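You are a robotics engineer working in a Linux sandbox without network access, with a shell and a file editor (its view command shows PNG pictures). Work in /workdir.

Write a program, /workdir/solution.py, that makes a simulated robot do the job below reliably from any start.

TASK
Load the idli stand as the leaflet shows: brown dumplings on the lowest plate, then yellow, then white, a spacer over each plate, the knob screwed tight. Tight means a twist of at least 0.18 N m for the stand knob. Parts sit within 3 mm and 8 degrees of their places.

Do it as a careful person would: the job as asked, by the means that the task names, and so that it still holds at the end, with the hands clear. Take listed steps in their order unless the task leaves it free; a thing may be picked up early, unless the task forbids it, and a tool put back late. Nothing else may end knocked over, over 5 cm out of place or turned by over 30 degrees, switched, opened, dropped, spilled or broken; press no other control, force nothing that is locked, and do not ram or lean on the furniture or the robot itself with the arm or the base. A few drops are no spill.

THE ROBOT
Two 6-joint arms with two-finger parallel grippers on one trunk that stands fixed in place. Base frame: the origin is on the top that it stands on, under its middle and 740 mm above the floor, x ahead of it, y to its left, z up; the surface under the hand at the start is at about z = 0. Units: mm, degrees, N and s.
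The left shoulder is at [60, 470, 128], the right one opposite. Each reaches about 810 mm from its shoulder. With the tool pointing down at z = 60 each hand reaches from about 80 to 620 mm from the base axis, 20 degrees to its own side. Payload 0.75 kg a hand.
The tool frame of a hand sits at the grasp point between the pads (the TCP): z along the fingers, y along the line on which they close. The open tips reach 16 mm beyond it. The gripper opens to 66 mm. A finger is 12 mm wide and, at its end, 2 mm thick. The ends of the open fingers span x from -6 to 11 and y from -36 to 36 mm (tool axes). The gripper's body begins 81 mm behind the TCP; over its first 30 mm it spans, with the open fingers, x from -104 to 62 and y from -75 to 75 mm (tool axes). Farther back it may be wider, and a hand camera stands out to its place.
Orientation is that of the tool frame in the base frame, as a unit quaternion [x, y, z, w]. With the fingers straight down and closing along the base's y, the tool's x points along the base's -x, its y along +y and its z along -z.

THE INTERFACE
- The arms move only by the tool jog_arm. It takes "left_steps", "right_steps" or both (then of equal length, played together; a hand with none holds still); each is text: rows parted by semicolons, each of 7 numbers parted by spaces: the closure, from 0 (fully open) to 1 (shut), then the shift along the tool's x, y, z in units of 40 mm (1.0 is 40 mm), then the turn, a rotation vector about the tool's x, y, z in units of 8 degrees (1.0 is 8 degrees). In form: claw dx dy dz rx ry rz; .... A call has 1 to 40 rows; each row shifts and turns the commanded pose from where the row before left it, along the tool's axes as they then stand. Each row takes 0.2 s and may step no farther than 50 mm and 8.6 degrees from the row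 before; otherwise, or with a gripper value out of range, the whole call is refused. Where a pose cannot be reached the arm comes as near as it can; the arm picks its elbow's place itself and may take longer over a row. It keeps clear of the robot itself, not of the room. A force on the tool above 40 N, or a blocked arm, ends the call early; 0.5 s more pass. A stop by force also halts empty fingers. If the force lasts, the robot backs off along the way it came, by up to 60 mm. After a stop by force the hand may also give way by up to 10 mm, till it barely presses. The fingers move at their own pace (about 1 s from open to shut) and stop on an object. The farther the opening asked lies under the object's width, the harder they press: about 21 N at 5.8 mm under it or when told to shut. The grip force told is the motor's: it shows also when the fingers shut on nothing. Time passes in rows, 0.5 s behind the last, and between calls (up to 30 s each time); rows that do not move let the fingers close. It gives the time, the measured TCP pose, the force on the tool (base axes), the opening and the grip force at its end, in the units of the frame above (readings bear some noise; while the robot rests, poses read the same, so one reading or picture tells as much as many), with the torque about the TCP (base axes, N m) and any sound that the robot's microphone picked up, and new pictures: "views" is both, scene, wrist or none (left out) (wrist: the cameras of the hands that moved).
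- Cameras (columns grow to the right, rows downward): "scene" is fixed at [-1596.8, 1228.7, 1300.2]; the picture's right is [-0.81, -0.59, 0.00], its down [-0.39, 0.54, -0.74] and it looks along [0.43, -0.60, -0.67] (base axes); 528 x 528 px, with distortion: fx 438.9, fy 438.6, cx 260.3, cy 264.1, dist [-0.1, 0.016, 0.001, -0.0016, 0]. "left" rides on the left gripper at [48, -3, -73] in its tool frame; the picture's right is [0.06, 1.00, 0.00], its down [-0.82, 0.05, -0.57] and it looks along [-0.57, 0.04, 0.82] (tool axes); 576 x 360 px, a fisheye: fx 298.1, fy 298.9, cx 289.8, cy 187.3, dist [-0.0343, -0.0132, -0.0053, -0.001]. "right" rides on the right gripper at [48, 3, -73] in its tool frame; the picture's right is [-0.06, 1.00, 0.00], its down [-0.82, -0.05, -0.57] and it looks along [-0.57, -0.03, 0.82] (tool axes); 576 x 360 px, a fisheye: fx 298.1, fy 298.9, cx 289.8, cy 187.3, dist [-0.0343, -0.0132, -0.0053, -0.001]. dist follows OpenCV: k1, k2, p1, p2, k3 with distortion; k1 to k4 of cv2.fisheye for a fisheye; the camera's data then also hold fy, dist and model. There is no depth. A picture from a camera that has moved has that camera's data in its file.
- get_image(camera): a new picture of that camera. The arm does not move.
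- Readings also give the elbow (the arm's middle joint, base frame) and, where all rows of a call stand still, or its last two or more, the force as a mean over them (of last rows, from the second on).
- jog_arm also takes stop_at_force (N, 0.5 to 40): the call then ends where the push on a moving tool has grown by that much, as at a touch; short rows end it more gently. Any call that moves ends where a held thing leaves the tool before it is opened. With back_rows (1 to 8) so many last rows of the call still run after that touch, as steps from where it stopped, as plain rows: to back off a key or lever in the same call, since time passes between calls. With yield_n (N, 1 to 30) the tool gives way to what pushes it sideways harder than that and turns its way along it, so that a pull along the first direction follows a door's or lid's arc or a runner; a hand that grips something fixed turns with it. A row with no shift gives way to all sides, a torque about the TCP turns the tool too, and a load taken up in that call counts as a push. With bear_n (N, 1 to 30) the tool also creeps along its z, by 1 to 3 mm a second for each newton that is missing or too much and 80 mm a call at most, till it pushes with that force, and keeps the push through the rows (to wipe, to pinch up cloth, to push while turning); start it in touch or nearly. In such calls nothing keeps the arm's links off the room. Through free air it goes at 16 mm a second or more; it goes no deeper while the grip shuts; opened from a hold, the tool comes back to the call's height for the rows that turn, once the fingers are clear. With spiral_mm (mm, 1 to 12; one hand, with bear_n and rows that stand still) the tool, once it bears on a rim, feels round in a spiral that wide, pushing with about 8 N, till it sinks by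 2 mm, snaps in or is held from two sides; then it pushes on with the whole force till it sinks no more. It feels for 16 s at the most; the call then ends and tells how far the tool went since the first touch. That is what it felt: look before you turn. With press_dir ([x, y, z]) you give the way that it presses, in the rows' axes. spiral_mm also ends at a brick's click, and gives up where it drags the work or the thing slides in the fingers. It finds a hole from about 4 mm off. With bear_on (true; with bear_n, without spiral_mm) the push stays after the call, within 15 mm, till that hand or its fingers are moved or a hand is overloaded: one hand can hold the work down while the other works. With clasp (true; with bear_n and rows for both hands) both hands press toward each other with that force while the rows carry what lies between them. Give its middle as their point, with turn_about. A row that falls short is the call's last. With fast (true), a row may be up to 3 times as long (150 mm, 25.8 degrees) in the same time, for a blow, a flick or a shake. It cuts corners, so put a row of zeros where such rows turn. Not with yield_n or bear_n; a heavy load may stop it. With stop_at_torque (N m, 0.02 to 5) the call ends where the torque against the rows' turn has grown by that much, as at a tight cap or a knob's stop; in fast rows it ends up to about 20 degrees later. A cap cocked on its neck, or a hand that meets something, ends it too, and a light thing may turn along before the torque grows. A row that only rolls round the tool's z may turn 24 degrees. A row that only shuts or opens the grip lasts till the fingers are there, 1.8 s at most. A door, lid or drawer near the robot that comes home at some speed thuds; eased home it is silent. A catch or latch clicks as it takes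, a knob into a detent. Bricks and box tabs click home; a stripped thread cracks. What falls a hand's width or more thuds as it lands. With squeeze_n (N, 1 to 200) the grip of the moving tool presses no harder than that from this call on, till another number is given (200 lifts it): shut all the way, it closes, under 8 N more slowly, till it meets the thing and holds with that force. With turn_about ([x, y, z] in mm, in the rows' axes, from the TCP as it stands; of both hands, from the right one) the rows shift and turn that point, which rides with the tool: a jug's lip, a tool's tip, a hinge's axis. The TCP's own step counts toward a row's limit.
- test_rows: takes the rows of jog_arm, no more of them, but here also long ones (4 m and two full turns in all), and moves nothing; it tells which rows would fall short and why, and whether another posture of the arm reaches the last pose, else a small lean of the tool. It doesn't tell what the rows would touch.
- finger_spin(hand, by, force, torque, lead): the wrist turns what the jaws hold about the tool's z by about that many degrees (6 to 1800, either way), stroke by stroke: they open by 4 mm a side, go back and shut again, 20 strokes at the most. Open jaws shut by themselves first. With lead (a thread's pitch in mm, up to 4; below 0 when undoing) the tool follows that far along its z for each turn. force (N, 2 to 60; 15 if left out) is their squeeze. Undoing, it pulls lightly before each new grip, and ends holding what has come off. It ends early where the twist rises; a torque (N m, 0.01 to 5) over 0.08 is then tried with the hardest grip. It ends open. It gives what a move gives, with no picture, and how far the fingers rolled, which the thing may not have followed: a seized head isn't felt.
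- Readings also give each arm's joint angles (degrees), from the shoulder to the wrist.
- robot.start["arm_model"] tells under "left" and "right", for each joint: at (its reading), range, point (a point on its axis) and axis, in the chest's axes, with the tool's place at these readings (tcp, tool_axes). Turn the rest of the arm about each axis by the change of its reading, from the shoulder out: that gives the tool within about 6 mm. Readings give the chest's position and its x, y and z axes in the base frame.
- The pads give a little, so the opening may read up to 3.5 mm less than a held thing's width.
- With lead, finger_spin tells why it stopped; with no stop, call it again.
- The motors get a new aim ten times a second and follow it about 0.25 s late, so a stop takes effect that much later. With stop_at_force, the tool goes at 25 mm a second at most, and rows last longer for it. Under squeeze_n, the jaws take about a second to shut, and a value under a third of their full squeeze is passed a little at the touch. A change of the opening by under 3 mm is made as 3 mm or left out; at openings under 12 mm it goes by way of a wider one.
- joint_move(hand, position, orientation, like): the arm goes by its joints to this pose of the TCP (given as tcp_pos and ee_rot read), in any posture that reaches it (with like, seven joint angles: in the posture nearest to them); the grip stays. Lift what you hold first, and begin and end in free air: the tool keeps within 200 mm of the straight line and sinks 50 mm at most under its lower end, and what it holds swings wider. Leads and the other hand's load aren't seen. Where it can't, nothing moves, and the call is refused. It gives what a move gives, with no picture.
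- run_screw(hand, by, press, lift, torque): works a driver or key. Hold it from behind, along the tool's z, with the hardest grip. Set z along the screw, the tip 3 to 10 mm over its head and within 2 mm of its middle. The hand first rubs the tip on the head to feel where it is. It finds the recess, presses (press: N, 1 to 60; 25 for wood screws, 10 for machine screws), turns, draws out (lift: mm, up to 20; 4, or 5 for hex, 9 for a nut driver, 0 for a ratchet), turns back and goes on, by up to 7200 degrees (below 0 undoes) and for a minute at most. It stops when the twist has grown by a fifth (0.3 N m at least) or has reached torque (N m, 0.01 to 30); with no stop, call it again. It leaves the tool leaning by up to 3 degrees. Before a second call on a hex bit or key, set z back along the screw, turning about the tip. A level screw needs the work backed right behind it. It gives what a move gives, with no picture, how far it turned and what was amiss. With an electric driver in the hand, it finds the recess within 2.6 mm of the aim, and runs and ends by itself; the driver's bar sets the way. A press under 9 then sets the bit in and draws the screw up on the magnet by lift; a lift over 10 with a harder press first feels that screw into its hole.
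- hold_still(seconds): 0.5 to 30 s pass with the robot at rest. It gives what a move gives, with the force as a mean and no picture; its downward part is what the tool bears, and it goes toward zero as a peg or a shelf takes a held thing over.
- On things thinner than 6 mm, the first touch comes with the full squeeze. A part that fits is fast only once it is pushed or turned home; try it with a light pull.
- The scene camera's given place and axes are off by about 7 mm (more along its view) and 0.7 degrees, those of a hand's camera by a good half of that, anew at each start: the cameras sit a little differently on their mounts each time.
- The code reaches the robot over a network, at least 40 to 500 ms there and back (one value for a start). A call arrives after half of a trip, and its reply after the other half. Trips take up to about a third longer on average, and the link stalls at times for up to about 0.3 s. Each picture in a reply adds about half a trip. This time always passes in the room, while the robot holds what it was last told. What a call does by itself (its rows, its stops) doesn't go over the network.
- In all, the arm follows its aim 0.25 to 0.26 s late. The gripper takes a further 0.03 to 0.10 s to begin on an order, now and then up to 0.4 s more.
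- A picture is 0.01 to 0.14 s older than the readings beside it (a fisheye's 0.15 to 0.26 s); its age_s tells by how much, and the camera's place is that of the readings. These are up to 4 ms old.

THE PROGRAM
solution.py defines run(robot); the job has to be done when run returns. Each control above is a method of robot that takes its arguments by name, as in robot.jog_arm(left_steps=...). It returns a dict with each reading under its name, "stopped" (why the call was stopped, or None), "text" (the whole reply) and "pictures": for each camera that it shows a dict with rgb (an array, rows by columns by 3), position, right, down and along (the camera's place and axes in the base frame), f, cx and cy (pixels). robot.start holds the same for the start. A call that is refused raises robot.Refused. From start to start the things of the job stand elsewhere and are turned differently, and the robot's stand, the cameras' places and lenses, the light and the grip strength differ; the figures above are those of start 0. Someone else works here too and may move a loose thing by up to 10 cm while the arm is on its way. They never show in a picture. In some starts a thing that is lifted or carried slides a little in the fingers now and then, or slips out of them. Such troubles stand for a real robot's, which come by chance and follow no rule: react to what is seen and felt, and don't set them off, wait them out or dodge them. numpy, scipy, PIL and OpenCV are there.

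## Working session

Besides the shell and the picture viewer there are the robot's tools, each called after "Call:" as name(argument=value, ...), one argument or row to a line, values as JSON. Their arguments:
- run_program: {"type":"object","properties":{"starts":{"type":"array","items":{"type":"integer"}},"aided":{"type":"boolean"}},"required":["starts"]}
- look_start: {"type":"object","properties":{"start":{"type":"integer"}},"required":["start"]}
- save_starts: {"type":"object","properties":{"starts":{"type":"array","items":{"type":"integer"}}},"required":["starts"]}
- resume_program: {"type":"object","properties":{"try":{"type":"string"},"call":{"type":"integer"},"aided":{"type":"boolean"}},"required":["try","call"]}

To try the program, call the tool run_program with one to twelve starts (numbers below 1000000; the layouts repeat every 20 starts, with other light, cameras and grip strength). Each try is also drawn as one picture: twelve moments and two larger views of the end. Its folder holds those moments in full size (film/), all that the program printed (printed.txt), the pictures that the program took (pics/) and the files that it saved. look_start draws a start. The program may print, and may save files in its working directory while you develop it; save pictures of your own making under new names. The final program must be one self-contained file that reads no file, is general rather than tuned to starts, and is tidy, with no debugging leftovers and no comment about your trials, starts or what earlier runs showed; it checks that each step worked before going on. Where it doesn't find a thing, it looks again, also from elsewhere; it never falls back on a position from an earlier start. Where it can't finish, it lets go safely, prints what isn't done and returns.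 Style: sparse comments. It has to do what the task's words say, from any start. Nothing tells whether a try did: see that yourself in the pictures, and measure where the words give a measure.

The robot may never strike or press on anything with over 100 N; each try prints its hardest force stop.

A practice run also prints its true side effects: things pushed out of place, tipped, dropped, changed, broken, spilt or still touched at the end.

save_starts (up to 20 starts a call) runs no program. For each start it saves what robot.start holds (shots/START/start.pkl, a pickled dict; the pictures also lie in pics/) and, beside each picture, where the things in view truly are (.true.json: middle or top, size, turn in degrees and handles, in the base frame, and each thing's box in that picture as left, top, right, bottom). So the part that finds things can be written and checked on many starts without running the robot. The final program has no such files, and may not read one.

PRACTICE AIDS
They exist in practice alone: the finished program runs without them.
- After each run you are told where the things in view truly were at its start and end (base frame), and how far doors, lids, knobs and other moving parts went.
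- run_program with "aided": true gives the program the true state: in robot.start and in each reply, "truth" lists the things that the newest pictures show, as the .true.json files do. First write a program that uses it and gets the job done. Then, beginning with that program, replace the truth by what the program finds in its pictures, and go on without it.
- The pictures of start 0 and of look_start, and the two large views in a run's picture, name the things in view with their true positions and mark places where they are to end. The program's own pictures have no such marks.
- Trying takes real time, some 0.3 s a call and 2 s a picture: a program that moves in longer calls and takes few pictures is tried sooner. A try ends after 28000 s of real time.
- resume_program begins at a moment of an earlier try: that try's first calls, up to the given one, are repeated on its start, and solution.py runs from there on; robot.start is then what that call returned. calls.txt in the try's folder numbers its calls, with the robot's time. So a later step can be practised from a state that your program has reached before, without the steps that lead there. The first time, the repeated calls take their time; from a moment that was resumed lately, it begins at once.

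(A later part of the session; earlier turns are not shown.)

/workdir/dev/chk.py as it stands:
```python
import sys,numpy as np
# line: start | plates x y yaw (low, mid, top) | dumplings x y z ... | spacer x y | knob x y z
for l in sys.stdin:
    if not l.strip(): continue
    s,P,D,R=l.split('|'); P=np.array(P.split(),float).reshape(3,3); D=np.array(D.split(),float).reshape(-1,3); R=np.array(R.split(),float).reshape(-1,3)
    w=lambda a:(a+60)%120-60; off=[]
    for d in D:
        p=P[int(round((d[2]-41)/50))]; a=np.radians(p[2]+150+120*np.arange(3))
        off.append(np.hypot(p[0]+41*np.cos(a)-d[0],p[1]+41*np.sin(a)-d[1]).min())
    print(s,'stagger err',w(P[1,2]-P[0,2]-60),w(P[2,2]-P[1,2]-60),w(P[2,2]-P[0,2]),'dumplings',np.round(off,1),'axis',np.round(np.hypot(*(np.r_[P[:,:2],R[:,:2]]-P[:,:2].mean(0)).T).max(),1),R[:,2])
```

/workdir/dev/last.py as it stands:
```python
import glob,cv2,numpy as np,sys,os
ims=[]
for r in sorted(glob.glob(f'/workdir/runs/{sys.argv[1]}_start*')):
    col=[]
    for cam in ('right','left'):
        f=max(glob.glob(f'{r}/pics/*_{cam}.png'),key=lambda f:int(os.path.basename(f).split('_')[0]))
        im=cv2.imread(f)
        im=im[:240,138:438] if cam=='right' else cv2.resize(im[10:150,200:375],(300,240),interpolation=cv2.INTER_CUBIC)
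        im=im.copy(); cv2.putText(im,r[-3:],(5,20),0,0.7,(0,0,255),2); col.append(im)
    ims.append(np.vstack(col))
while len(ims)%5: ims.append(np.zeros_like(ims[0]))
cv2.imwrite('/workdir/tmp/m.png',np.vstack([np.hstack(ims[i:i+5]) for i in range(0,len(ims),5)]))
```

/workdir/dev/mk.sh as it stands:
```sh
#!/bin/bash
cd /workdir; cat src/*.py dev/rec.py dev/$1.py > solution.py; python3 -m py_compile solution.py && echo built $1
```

Call:
run_program(
  starts=[400,401,402,403,404,405,406,407,408,409],
)

```text
start 400: the program ran to its end; ended at 1406 s after 976 calls; force stops 0; side effects: none; picture: runs/055_start400/film.png
truly, at the start (base frame, mm): idli stand middle [298.0, -39.0, 92.0], turned -98.0 degrees; idli plate middle [249.0, 163.0, 18.0], turned -90.0 degrees; brass spacer middle [417.0, -178.0, 15.0], turned -89.0 degrees; brown dumpling middle [210.0, -198.0, 23.0], turned -89.0 degrees; brown dumpling middle [280.0, -272.0, 23.0], turned -89.0 degrees; brown dumpling middle [350.0, -346.0, 23.0], turned -89.0 degrees; idli plate middle [249.0, 327.0, 18.0], turned -90.0 degrees; brass spacer middle [418.0, -233.0, 15.0], turned -89.0 degrees; yellow dumpling middle [279.0, -197.0, 23.0], turned -89.0 degrees; yellow dumpling middle [349.0, -271.0, 23.0], turned -89.0 degrees; yellow dumpling middle [212.0, -348.0, 23.0], turned -89.0 degrees; idli plate middle [391.0, 245.0, 18.0], turned -90.0 degrees; brass spacer middle [418.0, -288.0, 15.0], turned -89.0 degrees; white dumpling middle [348.0, -196.0, 23.0], turned -89.0 degrees; white dumpling middle [211.0, -273.0, 23.0], turned -89.0 degrees; white dumpling middle [281.0, -347.0, 23.0], turned -89.0 degrees
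truly, at the end (base frame, mm): idli plate middle [297.0, -65.0, 34.0], turned -12.0 degrees; brown dumpling middle [267.0, -38.0, 41.0], turned -38.0 degrees; idli plate middle [296.0, -66.0, 134.0], turned -16.0 degrees; yellow dumpling middle [308.0, -26.0, 91.0], turned 133.0 degrees; idli plate middle [297.0, -65.0, 84.0], turned -76.0 degrees; brass spacer middle [296.0, -65.0, 159.0], turned -110.0 degrees; white dumpling middle [336.0, -57.0, 141.0], turned -24.0 degrees; white dumpling middle [268.0, -37.0, 141.0], turned -29.0 degrees; white dumpling middle [286.0, -104.0, 141.0], turned -63.0 degrees; stand knob middle [297.0, -66.0, 181.0], turned 150.0 degrees; blue tray middle [313.0, -272.0, 7.0], turned -89.0 degrees; green tray middle [320.0, 245.0, 7.0], turned -90.0 degrees
The stand is loaded, and its knob is tightened with 0.36 N m.

start 401: the program ran to its end; ended at 1510 s after 1058 calls; force stops 0; side effects: none; picture: runs/055_start401/film.png
truly, at the start (base frame, mm): idli stand middle [352.0, -76.0, 92.0], turned -105.0 degrees; idli plate middle [299.0, 113.0, 18.0], turned -90.0 degrees; brown dumpling middle [268.0, -250.0, 23.0], turned -90.0 degrees; brown dumpling middle [337.0, -325.0, 23.0], turned -90.0 degrees; brown dumpling middle [406.0, -400.0, 23.0], turned -90.0 degrees; idli plate middle [299.0, 277.0, 18.0], turned -90.0 degrees; brass spacer middle [475.0, -288.0, 15.0], turned -90.0 degrees; yellow dumpling middle [337.0, -250.0, 23.0], turned -90.0 degrees; yellow dumpling middle [406.0, -325.0, 23.0], turned -90.0 degrees; yellow dumpling middle [268.0, -400.0, 23.0], turned -90.0 degrees; idli plate middle [441.0, 195.0, 18.0], turned -90.0 degrees; brass spacer middle [475.0, -343.0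, 15.0], turned -90.0 degrees; white dumpling middle [406.0, -250.0, 23.0], turned -90.0 degrees; white dumpling middle [268.0, -325.0, 23.0], turned -90.0 degrees; white dumpling middle [337.0, -400.0, 23.0], turned -90.0 degrees; stand knob middle [475.0, -408.0, 16.0], turned -90.0 degrees
truly, at the end (base frame, mm): idli stand middle [342.0, -98.0, 92.0], turned -119.0 degrees; idli plate middle [342.0, -98.0, 34.0], turned -15.0 degrees; brown dumpling middle [312.0, -69.0, 41.0], turned -41.0 degrees; brown dumpling middle [331.0, -136.0, 41.0], turned 176.0 degrees; idli plate middle [342.0, -98.0, 134.0], turned -13.0 degrees; yellow dumpling middle [351.0, -60.0, 91.0], turned 148.0 degrees; yellow dumpling middle [372.0, -125.0, 91.0], turned 11.0 degrees; idli plate middle [342.0, -98.0, 84.0], turned -73.0 degrees; brass spacer middle [342.0, -98.0, 159.0], turned -138.0 degrees; white dumpling middle [381.0, -85.0, 141.0], turned -106.0 degrees; white dumpling middle [313.0, -70.0, 141.0], turned -144.0 degrees; white dumpling middle [332.0, -138.0, 141.0], turned -49.0 degrees; stand knob middle [342.0, -98.0, 181.0], turned 175.0 degrees; blue tray middle [370.0, -325.0, 7.0], turned -90.0 degrees; green tray middle [370.0, 195.0, 7.0], turned -90.0 degrees; yellow tray middle [205.0, 690.0, 18.0], turned -90.0 degrees
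The stand is loaded, and its knob is tightened with 0.40 N m.

start 402: the program ran to its end; ended at 1392 s after 1036 calls; force stops 0; side effects: none; picture: runs/055_start402/film.png
truly, at the start (base frame, mm): idli stand middle [354.0, 32.0, 92.0], turned -103.0 degrees; idli plate middle [299.0, 213.0, 18.0], turned -90.0 degrees; brass spacer middle [475.0, -133.0, 15.0], turned -90.0 degrees; brown dumpling middle [268.0, -150.0, 23.0], turned -90.0 degrees; brown dumpling middle [337.0, -225.0, 23.0], turned -90.0 degrees; brown dumpling middle [406.0, -300.0, 23.0], turned -90.0 degrees; idli plate middle [299.0, 377.0, 18.0], turned -90.0 degrees; brass spacer middle [475.0, -188.0, 15.0], turned -90.0 degrees; yellow dumpling middle [337.0, -150.0, 23.0], turned -90.0 degrees; yellow dumpling middle [406.0, -225.0, 23.0], turned -90.0 degrees; yellow dumpling middle [268.0, -300.0, 23.0], turned -90.0 degrees; idli plate middle [441.0, 295.0, 18.0], turned -90.0 degrees; brass spacer middle [475.0, -243.0, 15.0], turned -90.0 degrees; white dumpling middle [406.0, -150.0, 23.0], turned -90.0 degrees; white dumpling middle [268.0, -225.0, 23.0], turned -90.0 degrees; white dumpling middle [337.0, -300.0, 23.0], turned -90.0 degrees
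truly, at the end (base frame, mm): idli stand middle [287.0, -25.0, 92.0], turned -167.0 degrees; idli plate middle [287.0, -26.0, 34.0], turned -123.0 degrees; brown dumpling middle [253.0, -4.0, 41.0], turned 96.0 degrees; idli plate middle [287.0, -25.0, 134.0], turned -126.0 degrees; yellow dumpling middle [291.0, 15.0, 92.0], turned 166.0 degrees; idli plate middle [287.0, -25.0, 84.0], turned 55.0 degrees; brass spacer middle [287.0, -26.0, 159.0], turned -161.0 degrees; white dumpling middle [324.0, -7.0, 142.0], turned -100.0 degrees; white dumpling middle [284.0, -66.0, 141.0], turned 150.0 degrees; white dumpling middle [255.0, -2.0, 141.0], turned -140.0 degrees; stand knob middle [287.0, -25.0, 181.0], turned 179.0 degrees; green tray middle [370.0, 295.0, 7.0], turned -90.0 degrees; blue tray middle [370.0, -225.0, 7.0], turned -90.0 degrees
Setback: the dumpling beside it is new there
The stand is loaded, and its knob is tightened with 0.36 N m.

start 403: the program ran to its end; ended at 1513 s after 1174 calls; force stops 0; side effects: none; picture: runs/055_start403/film.png
truly, at the start (base frame, mm): idli stand middle [400.0, -3.0, 92.0], turned -71.0 degrees; idli plate middle [302.0, 184.0, 18.0], turned -89.0 degrees; brown dumpling middle [268.0, -150.0, 23.0], turned -90.0 degrees; brown dumpling middle [337.0, -225.0, 23.0], turned -90.0 degrees; brown dumpling middle [406.0, -300.0, 23.0], turned -90.0 degrees; idli plate middle [299.0, 348.0, 18.0], turned -89.0 degrees; brass spacer middle [475.0, -188.0, 15.0], turned -90.0 degrees; yellow dumpling middle [337.0, -150.0, 23.0], turned -90.0 degrees; yellow dumpling middle [406.0, -225.0, 23.0], turned -90.0 degrees; yellow dumpling middle [268.0, -300.0, 23.0], turned -90.0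 degrees; idli plate middle [442.0, 268.0, 18.0], turned -89.0 degrees; brass spacer middle [475.0, -243.0, 15.0], turned -90.0 degrees; white dumpling middle [406.0, -150.0, 23.0], turned -90.0 degrees; white dumpling middle [268.0, -225.0, 23.0], turned -90.0 degrees; white dumpling middle [337.0, -300.0, 23.0], turned -90.0 degrees; stand knob middle [475.0, -308.0, 16.0], turned -90.0 degrees
truly, at the end (base frame, mm): idli stand middle [291.0, -29.0, 92.0], turned -141.0 degrees; idli plate middle [292.0, -29.0, 34.0], turned -6.0 degrees; brown dumpling middle [260.0, -5.0, 41.0], turned 82.0 degrees; idli plate middle [291.0, -29.0, 134.0], turned -127.0 degrees; yellow dumpling middle [296.0, 11.0, 91.0], turned 161.0 degrees; yellow dumpling middle [253.0, -46.0, 91.0], turned -128.0 degrees; idli plate middle [291.0, -29.0, 84.0], turned 53.0 degrees; brass spacer middle [291.0, -29.0, 159.0], turned -169.0 degrees; white dumpling middle [328.0, -13.0, 141.0], turned -157.0 degrees; white dumpling middle [286.0, -70.0, 141.0], turned 150.0 degrees; white dumpling middle [259.0, -4.0, 141.0], turned -140.0 degrees; stand knob middle [291.0, -29.0, 181.0], turned 178.0 degrees; green tray middle [371.0, 267.0, 7.0], turned -89.0 degrees; blue tray middle [370.0, -225.0, 7.0], turned -90.0 degrees
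Setback: the left hand was stopped: stopped in row 5 (left hand): the held thing left the tool; the commanded pose is now the measured one
The plate slipped out of the fingers.
Setback: the dumpling is not where it was
The stand is loaded, and its knob is tightened with 0.35 N m.

start 404: the program ran to its end; ended at 1834 s after 1056 calls; force stops 0; side effects: none; picture: runs/055_start404/film.png
truly, at the start (base frame, mm): idli stand middle [318.0, -15.0, 92.0], turned -101.0 degrees; idli plate middle [249.0, 213.0, 18.0], turned -90.0 degrees; brass spacer middle [418.0, -136.0, 15.0], turned -88.0 degrees; brown dumpling middle [212.0, -159.0, 23.0], turned -88.0 degrees; brown dumpling middle [283.0, -232.0, 23.0], turned -88.0 degrees; brown dumpling middle [354.0, -305.0, 23.0], turned -88.0 degrees; idli plate middle [249.0, 377.0, 18.0], turned -90.0 degrees; brass spacer middle [420.0, -191.0, 15.0], turned -88.0 degrees; yellow dumpling middle [281.0, -157.0, 23.0], turned -88.0 degrees; yellow dumpling middle [352.0, -230.0, 23.0], turned -88.0 degrees; yellow dumpling middle [216.0, -309.0, 23.0], turned -88.0 degrees; idli plate middle [391.0, 295.0, 18.0], turned -90.0 degrees; brass spacer middle [422.0, -245.0, 15.0], turned -88.0 degrees; white dumpling middle [350.0, -155.0, 23.0], turned -88.0 degrees; white dumpling middle [214.0, -234.0, 23.0], turned -88.0 degrees; white dumpling middle [285.0, -307.0, 23.0], turned -88.0 degrees
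truly, at the end (base frame, mm): idli stand middle [288.0, -32.0, 92.0], turned -162.0 degrees; idli plate middle [287.0, -33.0, 34.0], turned -124.0 degrees; brown dumpling middle [253.0, -11.0, 41.0], turned 136.0 degrees; idli plate middle [287.0, -32.0, 134.0], turned -129.0 degrees; yellow dumpling middle [292.0, 8.0, 91.0], turned 134.0 degrees; idli plate middle [288.0, -33.0, 84.0], turned 54.0 degrees; brass spacer middle [287.0, -32.0, 159.0], turned -157.0 degrees; white dumpling middle [325.0, -19.0, 141.0], turned 151.0 degrees; white dumpling middle [281.0, -73.0, 141.0], turned -84.0 degrees; white dumpling middle [256.0, -6.0, 141.0], turned -148.0 degrees; stand knob middle [287.0, -32.0, 181.0], turned -175.0 degrees; green tray middle [320.0, 295.0, 7.0], turned -90.0 degrees; blue tray middle [316.0, -231.0, 7.0], turned -88.0 degrees
The stand is loaded, and its knob is tightened with 0.35 N m.

start 405: the program ran to its end; ended at 1407 s after 1094 calls; force stops 0; side effects: none; picture: runs/055_start405/film.png
truly, at the start (base frame, mm): idli stand middle [327.0, -14.0, 92.0], turned -101.0 degrees; idli plate middle [299.0, 213.0, 18.0], turned -90.0 degrees; brown dumpling middle [260.0, -167.0, 23.0], turned -88.0 degrees; brown dumpling middle [331.0, -239.0, 23.0], turned -88.0 degrees; brown dumpling middle [403.0, -311.0, 23.0], turned -88.0 degrees; idli plate middle [299.0, 377.0, 18.0], turned -90.0 degrees; brass spacer middle [468.0, -196.0, 15.0], turned -88.0 degrees; yellow dumpling middle [328.0, -164.0, 23.0], turned -88.0 degrees; yellow dumpling middle [400.0, -236.0, 23.0], turned -88.0 degrees; yellow dumpling middle [266.0, -317.0, 23.0], turned -88.0 degrees; idli plate middle [441.0, 295.0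, 18.0], turned -90.0 degrees; brass spacer middle [470.0, -251.0, 15.0], turned -88.0 degrees; white dumpling middle [397.0, -161.0, 23.0], turned -88.0 degrees; white dumpling middle [263.0, -242.0, 23.0], turned -88.0 degrees; white dumpling middle [335.0, -314.0, 23.0], turned -88.0 degrees; stand knob middle [473.0, -316.0, 16.0], turned -88.0 degrees
truly, at the end (base frame, mm): idli stand middle [272.0, -47.0, 92.0], turned 143.0 degrees; idli plate middle [272.0, -47.0, 34.0], turned -131.0 degrees; brown dumpling middle [239.0, -21.0, 41.0], turned 87.0 degrees; idli plate middle [272.0, -47.0, 134.0], turned -134.0 degrees; yellow dumpling middle [234.0, -61.0, 91.0], turned -123.0 degrees; yellow dumpling middle [281.0, -8.0, 91.0], turned 144.0 degrees; idli plate middle [272.0, -48.0, 84.0], turned 168.0 degrees; brass spacer middle [272.0, -47.0, 159.0], turned 149.0 degrees; white dumpling middle [262.0, -86.0, 141.0], turned 148.0 degrees; white dumpling middle [311.0, -36.0, 141.0], turned -141.0 degrees; white dumpling middle [244.0, -18.0, 141.0], turned -164.0 degrees; stand knob middle [272.0, -47.0, 181.0], turned 150.0 degrees; blue tray middle [364.0, -237.0, 7.0], turned -88.0 degrees; green tray middle [370.0, 295.0, 7.0], turned -90.0 degrees
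The stand is loaded, and its knob is tightened with 0.36 N m.

start 406: the program ran to its end; ended at 1415 s after 1017 calls; force stops 0; side effects: none; picture: runs/055_start406/film.png
truly, at the start (base frame, mm): idli stand middle [309.0, 34.0, 92.0], turned -89.0 degrees; idli plate middle [251.0, 201.0, 18.0], turned -89.0 degrees; brass spacer middle [425.0, -133.0, 15.0], turned -90.0 degrees; brown dumpling middle [218.0, -150.0, 23.0], turned -90.0 degrees; brown dumpling middle [287.0, -225.0, 23.0], turned -90.0 degrees; brown dumpling middle [356.0, -300.0, 23.0], turned -90.0 degrees; idli plate middle [248.0, 365.0, 18.0], turned -89.0 degrees; brass spacer middle [425.0, -188.0, 15.0], turned -90.0 degrees; yellow dumpling middle [287.0, -150.0, 23.0], turned -90.0 degrees; yellow dumpling middle [356.0, -225.0, 23.0], turned -90.0 degrees; yellow dumpling middle [218.0, -300.0, 23.0], turned -90.0 degrees; idli plate middle [391.0, 286.0, 18.0], turned -89.0 degrees; brass spacer middle [425.0, -243.0, 15.0], turned -90.0 degrees; white dumpling middle [356.0, -150.0, 23.0], turned -90.0 degrees; white dumpling middle [218.0, -225.0, 23.0], turned -90.0 degrees; white dumpling middle [287.0, -300.0, 23.0], turned -90.0 degrees
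truly, at the end (base frame, mm): idli stand middle [286.0, -31.0, 92.0], turned 89.0 degrees; idli plate middle [286.0, -31.0, 34.0], turned 117.0 degrees; brown dumpling middle [250.0, -9.0, 41.0], turned 67.0 degrees; idli plate middle [286.0, -31.0, 134.0], turned 116.0 degrees; yellow dumpling middle [320.0, -52.0, 92.0], turned 36.0 degrees; yellow dumpling middle [289.0, 10.0, 91.0], turned 26.0 degrees; idli plate middle [286.0, -31.0, 84.0], turned -64.0 degrees; brass spacer middle [285.0, -31.0, 159.0], turned 64.0 degrees; white dumpling middle [284.0, -71.0, 141.0], turned 36.0 degrees; white dumpling middle [253.0, -8.0, 141.0], turned 17.0 degrees; white dumpling middle [323.0, -14.0, 142.0], turned 94.0 degrees; stand knob middle [286.0, -31.0, 181.0], turned 64.0 degrees; green tray middle [320.0, 284.0, 7.0], turned -89.0 degrees; blue tray middle [320.0, -225.0, 7.0], turned -90.0 degrees
Setback: the spacer beside it is new there
The stand is loaded, and its knob is tightened with 0.35 N m.

start 407: the program ran to its end; ended at 1425 s after 947 calls; force stops 0; side effects: none; picture: runs/055_start407/film.png
truly, at the start (base frame, mm): idli stand middle [308.0, -72.0, 92.0], turned -87.0 degrees; idli plate middle [249.0, 113.0, 18.0], turned -90.0 degrees; brass spacer middle [422.0, -231.0, 15.0], turned -90.0 degrees; brown dumpling middle [216.0, -250.0, 23.0], turned -90.0 degrees; brown dumpling middle [285.0, -324.0, 23.0], turned -90.0 degrees; brown dumpling middle [355.0, -399.0, 23.0], turned -90.0 degrees; idli plate middle [249.0, 277.0, 18.0], turned -90.0 degrees; brass spacer middle [423.0, -286.0, 15.0], turned -90.0 degrees; yellow dumpling middle [285.0, -249.0, 23.0], turned -90.0 degrees; yellow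 dumpling middle [354.0, -324.0, 23.0], turned -90.0 degrees; yellow dumpling middle [217.0, -400.0, 23.0], turned -90.0 degrees; idli plate middle [391.0, 195.0, 18.0], turned -90.0 degrees; brass spacer middle [423.0, -341.0, 15.0], turned -90.0 degrees; white dumpling middle [354.0, -249.0, 23.0], turned -90.0 degrees; white dumpling middle [216.0, -325.0, 23.0], turned -90.0 degrees; white dumpling middle [286.0, -399.0, 23.0], turned -90.0 degrees
truly, at the end (base frame, mm): idli stand middle [309.0, -77.0, 92.0], turned -100.0 degrees; idli plate middle [309.0, -77.0, 34.0], turned -13.0 degrees; brown dumpling middle [279.0, -50.0, 41.0], turned -38.0 degrees; idli plate middle [308.0, -77.0, 134.0], turned -16.0 degrees; yellow dumpling middle [319.0, -37.0, 91.0], turned 135.0 degrees; yellow dumpling middle [338.0, -105.0, 91.0], turned -1.0 degrees; idli plate middle [309.0, -77.0, 84.0], turned -75.0 degrees; brass spacer middle [308.0, -77.0, 159.0], turned -129.0 degrees; white dumpling middle [347.0, -68.0, 141.0], turned -97.0 degrees; white dumpling middle [280.0, -47.0, 141.0], turned -164.0 degrees; white dumpling middle [297.0, -116.0, 141.0], turned -54.0 degrees; stand knob middle [309.0, -77.0, 181.0], turned -178.0 degrees; blue tray middle [318.0, -324.0, 7.0], turned -90.0 degrees; green tray middle [320.0, 195.0, 7.0], turned -90.0 degrees; leaflet middle [571.0, -85.0, 133.0], turned -90.0 degrees; yellow tray middle [155.0, 690.0, 18.0], turned -90.0 degrees
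The stand is loaded, and its knob is tightened with 0.38 N m.

start 408: the program ran to its end; ended at 1444 s after 991 calls; force stops 0; side effects: none; picture: runs/055_start408/film.png
truly, at the start (base frame, mm): idli stand middle [327.0, -74.0, 92.0], turned -88.0 degrees; idli plate middle [249.0, 113.0, 18.0], turned -90.0 degrees; brass spacer middle [425.0, -233.0, 15.0], turned -90.0 degrees; brown dumpling middle [218.0, -250.0, 23.0], turned -90.0 degrees; brown dumpling middle [287.0, -325.0, 23.0], turned -90.0 degrees; brown dumpling middle [356.0, -400.0, 23.0], turned -90.0 degrees; idli plate middle [249.0, 277.0, 18.0], turned -90.0 degrees; brass spacer middle [425.0, -288.0, 15.0], turned -90.0 degrees; yellow dumpling middle [287.0, -250.0, 23.0], turned -90.0 degrees; yellow dumpling middle [356.0, -325.0, 23.0], turned -90.0 degrees; yellow dumpling middle [218.0, -400.0, 23.0], turned -90.0 degrees; idli plate middle [391.0, 195.0, 18.0], turned -90.0 degrees; brass spacer middle [425.0, -343.0, 15.0], turned -90.0 degrees; white dumpling middle [356.0, -250.0, 23.0], turned -90.0 degrees; white dumpling middle [218.0, -325.0, 23.0], turned -90.0 degrees; white dumpling middle [287.0, -400.0, 23.0], turned -90.0 degrees
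truly, at the end (base frame, mm): idli plate middle [327.0, -77.0, 34.0], turned -129.0 degrees; brown dumpling middle [294.0, -50.0, 41.0], turned 61.0 degrees; idli plate middle [327.0, -77.0, 134.0], turned -130.0 degrees; yellow dumpling middle [359.0, -104.0, 91.0], turned -25.0 degrees; yellow dumpling middle [334.0, -37.0, 91.0], turned 161.0 degrees; idli plate middle [327.0, -77.0, 84.0], turned 50.0 degrees; brass spacer middle [327.0, -78.0, 159.0], turned 171.0 degrees; white dumpling middle [366.0, -62.0, 141.0], turned -123.0 degrees; white dumpling middle [321.0, -117.0, 141.0], turned 154.0 degrees; white dumpling middle [296.0, -50.0, 141.0], turned -128.0 degrees; stand knob middle [328.0, -77.0, 181.0], turned 130.0 degrees; blue tray middle [320.0, -325.0, 7.0], turned -90.0 degrees; green tray middle [320.0, 195.0, 7.0], turned -90.0 degrees; leaflet middle [571.0, -85.0, 133.0], turned -90.0 degrees; yellow tray middle [155.0, 690.0, 18.0], turned -90.0 degrees
The stand is loaded, and its knob is tightened with 0.37 N m.

start 409: the program ran to its end; ended at 1972 s after 1351 calls; force stops 0; side effects: none; picture: runs/055_start409/film.png
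truly, at the start (base frame, mm): idli stand middle [319.0, -24.0, 92.0], turned -109.0 degrees; idli plate middle [249.0, 163.0, 18.0], turned -90.0 degrees; brass spacer middle [425.0, -183.0, 15.0], turned -90.0 degrees; brown dumpling middle [218.0, -200.0, 23.0], turned -90.0 degrees; brown dumpling middle [287.0, -275.0, 23.0], turned -90.0 degrees; brown dumpling middle [356.0, -350.0, 23.0], turned -90.0 degrees; idli plate middle [249.0, 327.0, 18.0], turned -90.0 degrees; brass spacer middle [425.0, -238.0, 15.0], turned -90.0 degrees; yellow dumpling middle [287.0, -200.0, 23.0], turned -90.0 degrees; yellow dumpling middle [356.0, -275.0, 23.0], turned -90.0 degrees; yellow dumpling middle [218.0, -350.0, 23.0], turned -90.0 degrees; idli plate middle [391.0, 245.0, 18.0], turned -90.0 degrees; brass spacer middle [425.0, -293.0, 15.0], turned -90.0 degrees; white dumpling middle [356.0, -200.0, 23.0], turned -90.0 degrees; white dumpling middle [218.0, -275.0, 23.0], turned -90.0 degrees; white dumpling middle [287.0, -350.0, 23.0], turned -90.0 degrees
truly, at the end (base frame, mm): idli stand middle [303.0, -66.0, 92.0], turned -118.0 degrees; idli plate middle [302.0, -66.0, 34.0], turned -13.0 degrees; brown dumpling middle [272.0, -39.0, 41.0], turned -39.0 degrees; idli plate middle [302.0, -66.0, 134.0], turned -13.0 degrees; yellow dumpling middle [313.0, -26.0, 91.0], turned 139.0 degrees; yellow dumpling middle [266.0, -77.0, 91.0], turned 167.0 degrees; idli plate middle [302.0, -66.0, 84.0], turned -72.0 degrees; brass spacer middle [302.0, -66.0, 159.0], turned -106.0 degrees; white dumpling middle [342.0, -53.0, 141.0], turned -25.0 degrees; white dumpling middle [293.0, -105.0, 141.0], turned -118.0 degrees; white dumpling middle [273.0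, -38.0, 141.0], turned -129.0 degrees; stand knob middle [303.0, -66.0, 181.0], turned 150.0 degrees; blue tray middle [320.0, -275.0, 7.0], turned -90.0 degrees; green tray middle [320.0, 245.0, 7.0], turned -90.0 degrees; leaflet middle [571.0, -35.0, 133.0], turned -90.0 degrees
Setback: the dumpling is not in the fingers
The dumpling slipped out of the fingers.
Setback: the dumpling is not where it was
The stand is loaded, and its knob is tightened with 0.32 N m.
```

```bash
cd /workdir/dev; python3 chk.py <<'E'
400|297 -65 -12 297 -65 -76 296 -66 -16|267 -38 41 308 -26 91 336 -57 141 268 -37 141 286 -104 141|296 -65 159 297 -66 181
401|342 -98 -15 342 -98 -73 342 -98 -13|312 -69 41 331 -136 41 351 -60 91 372 -125 91 381 -85 141 313 -70 141 332 -138 141|342 -98 159 342 -98 181
402|287 -26 -123 287 -25 55 287 -25 -126|253 -4 41 291 15 92 324 -7 142 284 -66 141 255 -2 141|287 -26 159 287 -25 181
403|292 -29 -6 291 -29 53 291 -29 -127|260 -5 41 296 11 91 253 -46 91 328 -13 141 286 -70 141 259 -4 141|291 -29 159 291 -29 181
404|287 -33 -124 288 -33 54 287 -32 -129|253 -11 41 292 8 91 325 -19 141 281 -73 141 256 -6 141|287 -32 159 287 -32 181
405|272 -47 -131 272 -48 168 272 -47 -134|239 -21 41 234 -61 91 281 -8 91 262 -86 141 311 -36 141 244 -18 141|272 -47 159 272 -47 181
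406|286 -31 117 286 -31 -64 286 -31 116|250 -9 41 320 -52 92 289 10 91 284 -71 141 253 -8 141 323 -14 142|285 -31 159 286 -31 181
407|309 -77 -13 309 -77 -75 308 -77 -16|279 -50 41 319 -37 91 338 -105 91 347 -68 141 280 -47 141 297 -116 141|308 -77 159 309 -77 181
408|327 -77 -129 327 -77 50 327 -77 -130|294 -50 41 359 -104 91 334 -37 91 366 -62 141 321 -117 141 296 -50 141|327 -78 159 328 -77 181
409|302 -66 -13 302 -66 -72 302 -66 -13|272 -39 41 313 -26 91 266 -77 91 342 -53 141 293 -105 141 273 -38 141|302 -66 159 303 -66 181
E
python3 last.py 055
```

```text
400 stagger err -4.0 0.0 -4.0 dumplings [0.6 0.5 0.9 0.7 1.9] axis 0.9 [159. 181.]
401 stagger err 2.0 0.0 2.0 dumplings [1.  1.6 2.  1.  1.  1.  0.8] axis 0.0 [159. 181.]
402 stagger err -2.0 -1.0 -3.0 dumplings [0.5 0.9 1.4 1.3 1.6] axis 0.7 [159. 181.]
403 stagger err -1.0 0.0 -1.0 dumplings [1.2 0.7 1.  0.7 0.3 0.8] axis 0.7 [159. 181.]
404 stagger err -2.0 -3.0 -5.0 dumplings [0.9 0.4 1.7 0.7 0.9] axis 0.7 [159. 181.]
405 stagger err -1.0 -2.0 -3.0 dumplings [2.2 1.  0.5 0.8 0.5 1.6] axis 0.7 [159. 181.]
406 stagger err -1.0 0.0 -1.0 dumplings [1.6 1.9 0.2 1.2 1.  1. ] axis 1.0 [159. 181.]
407 stagger err -2.0 -1.0 -3.0 dumplings [1.  0.7 1.  1.2 0.7 0.5] axis 0.7 [159. 181.]
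408 stagger err -1.0 0.0 -1.0 dumplings [1.7 0.9 0.4 1.1 1.2 0.8] axis 1.0 [159. 181.]
409 stagger err 1.0 -1.0 0.0 dumplings [1.  2.5 3.4 1.3 1.  1. ] axis 1.0 [159. 181.]
```

View /workdir/tmp/m.png

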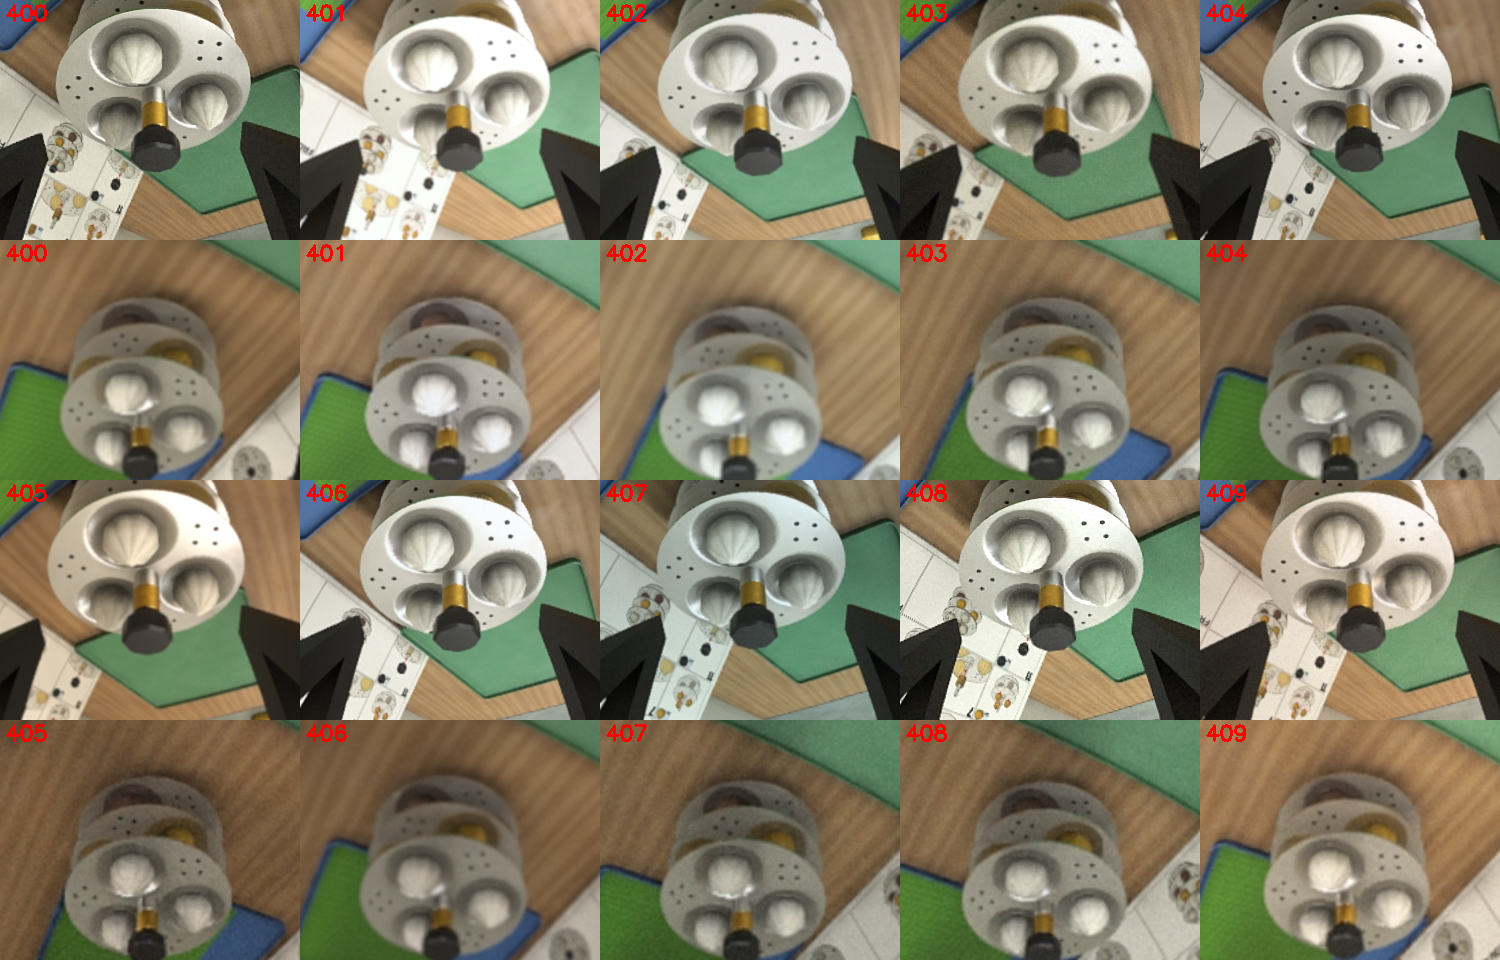

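View /workdir/tmp/m418.png

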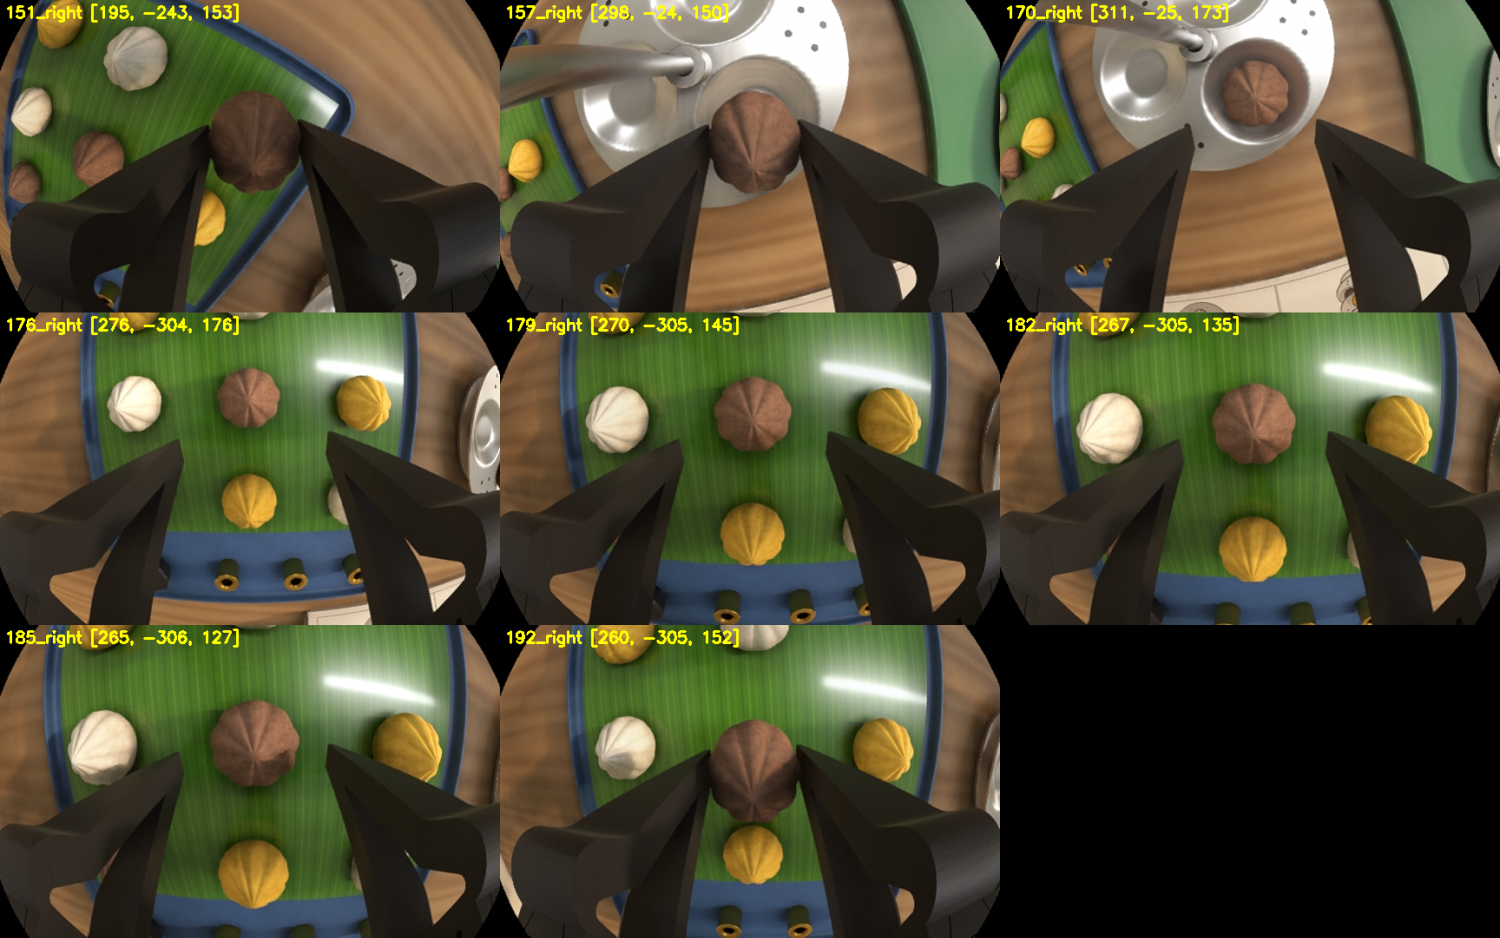

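```bash
cd /workdir/dev; cat off.py | head -50; ls ../runs/055_start409/pics/*.png | sed 's/.*\///; s/.png//' | sort -n | awk '{printf "%s ", $1}' | cut -c1-4000 | sed 's/_right/r/g; s/_left/L/g'
```

```text
from lib import *
def offline(run, start, widths={}):
    """Views of an unaided run, rebuilt from its picture files, with the survey's calibration."""
    st = pickle.load(open(f'/workdir/shots/{start}/start.pkl', 'rb'))
    job = Job(FakeRobot(st)); arms = {'left': job.left, 'right': job.right}
    mount = {s: View(arms[s], st['pictures'][s]) for s in arms}
    V = {}
    for f in sorted(glob.glob(f'/workdir/runs/{run}/pics/*.png')):
        n, side = os.path.basename(f)[:-4].split('_'); n = int(n)
        if n == 0 or side == 'scene': continue
        pic = json.load(open(f[:-4] + '.json')); pic['rgb'] = cv2.imread(f)[:, :, ::-1].copy()
        axes = Rotation.from_matrix(np.stack([pic['right'], pic['down'], pic['along']], 1)).as_matrix()
        R = axes @ mount[side].mount_R.T; p = np.array(pic['position']) - R @ mount[side].mount_p
        rep = {side + '_tcp_pos': p, side + '_ee_rot': Rotation.from_matrix(R).as_quat(), side + '_gripper_width': widths.get(n, 66.1)}
        V[n] = (side, rep, pic)
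    def view(n):
        side, rep, pic = V[n]; arms[side].note(rep); v = View(arms[side], pic); v.rgb = pic['rgb']; v.call = n; return v
    cache = f'/workdir/tmp/off_{run}.pkl'
    if os.path.exists(cache):
        E = pickle.load(open(cache, 'rb'))
        for s in arms: arms[s].errors = E[s]
    else:
        cal = Calibration([job.left, job.right]); vs = []
        for n in list(V)[:16]:
            v = view(n); vs.append(v); cal.study(v, 27, SEEN_BY[v.arm.side]); cal.solve()
        cal.marks, cal.sightings = [], []
        for v in vs: v.update(); cal.study(v, 8, SEEN_BY[v.arm.side])
        cal.solve(); print([(t.kind, t.p.round()) for t in cal.believed(2)])
        pickle.dump({s: arms[s].errors for s in arms}, open(cache, 'wb'))
    return job, view
000L 000r 000_scene 006L 010L 013L 017L 021L 025L 028L 032L 037r 041r 045r 049r 052r 056r 061r 067r 071r 076r 079r 083r 086r 101r 108L 111r 115L 119L 122L 126L 133L 138L 140r 149r 152L 155L 167r 169L 173r 177r 180r 183r 191r 198r 211r 214r 217r 221r 236r 243r 246r 249r 252r 259r 264r 273r 276r 279r 282r 294r 301r 304r 307r 310r 317r 321r 330r 333r 336r 339r 354r 359r 361L 367r 370r 373r 376r 382r 387r 389L 395L 401r 407L 409r 413L 416L 419L 422L 428L 433L 435r 443r 446L 449L 458r 460L 464r 467r 470r 473r 480r 485r 496r 502r 505r 508r 511r 519r 523r 534r 537r 540r 543r 556r 559r 562r 565r 582r 586r 590r 593r 596r 602r 606r 615r 619r 622r 625r 636r 640r 642L 646r 649r 652r 656r 662r 666r 668L 676L 682r 687L 690r 694L 697L 700L 703L 709L 713L 715r 725r 729L 732L 740r 742L 747r 750r 753r 756r 762r 768r 776r 779r 782r 785r 796r 801r 805r 808r 811r 817r 823L 827r 830r 833r 838r 841r 846r 850r 853r 856r 859r 865r 869r 880r 883r 886r 889r 902r 905r 908r 911r 929r 932r 935r 938r 951r 957r 962L 969r 974r 978r 982r 985r 988r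 991r 995r 998r 1001r 1004r 1011r 1015r 1023r 1026r 1029r 1032r 1043r 1047r 1049L 1053r 1056r 1059r 1062r 1069r 1073r 1075L 1083L 1090r 1094r 1096L 1100r 1103r 1106r 1109r 1117r 1121r 1123L 1140L 1148r 1152r 1242r 1246r 1286r 1288L 1292r 1295r 1298r 1301r 1311r 1314r 1317r 1320r 1331r 1337r 1340r 1343r 1346r 1360r 1365r 1368r 1371r 1374r 1386r 1389r 1392r 1395r 1409r 1413r 1416L 1419r 
```

```bash
cd /workdir/dev; ./mk.sh x3
```

```text
built x3
```

Call:
run_program(
  starts=[409,418],
  aided=true,
)

```text
start 409: the program ran to its end; ended at 1698 s after 1151 calls; force stops 0; side effects: none; picture: runs/056_start409/film.png
truly, at the start (base frame, mm): idli stand middle [319.0, -24.0, 92.0], turned -109.0 degrees; idli plate middle [249.0, 163.0, 18.0], turned -90.0 degrees; brass spacer middle [425.0, -183.0, 15.0], turned -90.0 degrees; brown dumpling middle [218.0, -200.0, 23.0], turned -90.0 degrees; brown dumpling middle [287.0, -275.0, 23.0], turned -90.0 degrees; brown dumpling middle [356.0, -350.0, 23.0], turned -90.0 degrees; idli plate middle [249.0, 327.0, 18.0], turned -90.0 degrees; brass spacer middle [425.0, -238.0, 15.0], turned -90.0 degrees; yellow dumpling middle [287.0, -200.0, 23.0], turned -90.0 degrees; yellow dumpling middle [356.0, -275.0, 23.0], turned -90.0 degrees; yellow dumpling middle [218.0, -350.0, 23.0], turned -90.0 degrees; idli plate middle [391.0, 245.0, 18.0], turned -90.0 degrees; brass spacer middle [425.0, -293.0, 15.0], turned -90.0 degrees; white dumpling middle [356.0, -200.0, 23.0], turned -90.0 degrees; white dumpling middle [218.0, -275.0, 23.0], turned -90.0 degrees; white dumpling middle [287.0, -350.0, 23.0], turned -90.0 degrees
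truly, at the end (base frame, mm): idli stand middle [304.0, -62.0, 92.0], turned -124.0 degrees; idli plate middle [303.0, -62.0, 34.0], turned -19.0 degrees; brown dumpling middle [277.0, -33.0, 41.0], turned -43.0 degrees; idli plate middle [304.0, -62.0, 134.0], turned -17.0 degrees; yellow dumpling middle [314.0, -24.0, 91.0], turned 138.0 degrees; yellow dumpling middle [264.0, -72.0, 91.0], turned 167.0 degrees; idli plate middle [303.0, -62.0, 84.0], turned -76.0 degrees; brass spacer middle [304.0, -61.0, 159.0], turned -68.0 degrees; white dumpling middle [345.0, -52.0, 141.0], turned -26.0 degrees; white dumpling middle [277.0, -32.0, 141.0], turned -170.0 degrees; white dumpling middle [292.0, -101.0, 141.0], turned -66.0 degrees; stand knob middle [304.0, -62.0, 181.0], turned 138.0 degrees; blue tray middle [320.0, -275.0, 7.0], turned -90.0 degrees; green tray middle [320.0, 245.0, 7.0], turned -90.0 degrees; leaflet middle [571.0, -35.0, 133.0], turned -90.0 degrees
Setback: the spacer has turned in the fingers
The stand is loaded, and its knob is tightened with 0.35 N m.

start 418: the program ran to its end; ended at 1308 s after 966 calls; force stops 0; side effects: none; picture: runs/056_start418/film.png
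truly, at the start (base frame, mm): idli stand middle [281.0, -51.0, 92.0], turned -108.0 degrees; idli plate middle [250.0, 165.0, 18.0], turned -89.0 degrees; brass spacer middle [416.0, -207.0, 15.0], turned -89.0 degrees; brown dumpling middle [209.0, -229.0, 23.0], turned -89.0 degrees; brown dumpling middle [280.0, -303.0, 23.0], turned -89.0 degrees; brown dumpling middle [351.0, -376.0, 23.0], turned -89.0 degrees; idli plate middle [246.0, 329.0, 18.0], turned -89.0 degrees; brass spacer middle [417.0, -262.0, 15.0], turned -89.0 degrees; yellow dumpling middle [278.0, -228.0, 23.0], turned -89.0 degrees; yellow dumpling middle [349.0, -301.0, 23.0], turned -89.0 degrees; yellow dumpling middle [213.0, -379.0, 23.0], turned -89.0 degrees; idli plate middle [390.0, 250.0, 18.0], turned -89.0 degrees; brass spacer middle [419.0, -317.0, 15.0], turned -89.0 degrees; white dumpling middle [347.0, -226.0, 23.0], turned -89.0 degrees; white dumpling middle [211.0, -304.0, 23.0], turned -89.0 degrees; white dumpling middle [282.0, -378.0, 23.0], turned -89.0 degrees
truly, at the end (base frame, mm): idli stand middle [286.0, -54.0, 92.0], turned -128.0 degrees; idli plate middle [286.0, -54.0, 34.0], turned -23.0 degrees; brown dumpling middle [261.0, -21.0, 41.0], turned -50.0 degrees; idli plate middle [286.0, -54.0, 134.0], turned -24.0 degrees; yellow dumpling middle [301.0, -17.0, 91.0], turned -165.0 degrees; idli plate middle [286.0, -54.0, 84.0], turned -83.0 degrees; brass spacer middle [286.0, -54.0, 159.0], turned -128.0 degrees; white dumpling middle [328.0, -51.0, 141.0], turned -106.0 degrees; white dumpling middle [264.0, -21.0, 141.0], turned -130.0 degrees; white dumpling middle [270.0, -91.0, 141.0], turned -60.0 degrees; stand knob middle [286.0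, -54.0, 181.0], turned 134.0 degrees; blue tray middle [313.0, -302.0, 7.0], turned -89.0 degrees; green tray middle [319.0, 249.0, 7.0], turned -89.0 degrees
Setback: there is no free way for the right hand
The stand is loaded, and its knob is tightened with 0.37 N m.
```

```bash
cd /workdir && cp /workdir/tmp/final_v3.py /workdir/solution.py && wc solution.py && python3 dev/lint.py solution.py; ls; ls runs 2>/dev/null | tail -5
```

```text
  2089  12855 104811 solution.py
unused def run
unused def add_plate
unused def add_dumpling
unused def add_spacer
unused def add_knob
unused const _
__pycache__
dev
pics
runs
shots
solution.py
src
src_ctx4
start0
tmp
055_start407
055_start408
055_start409
056_start409
056_start418
```

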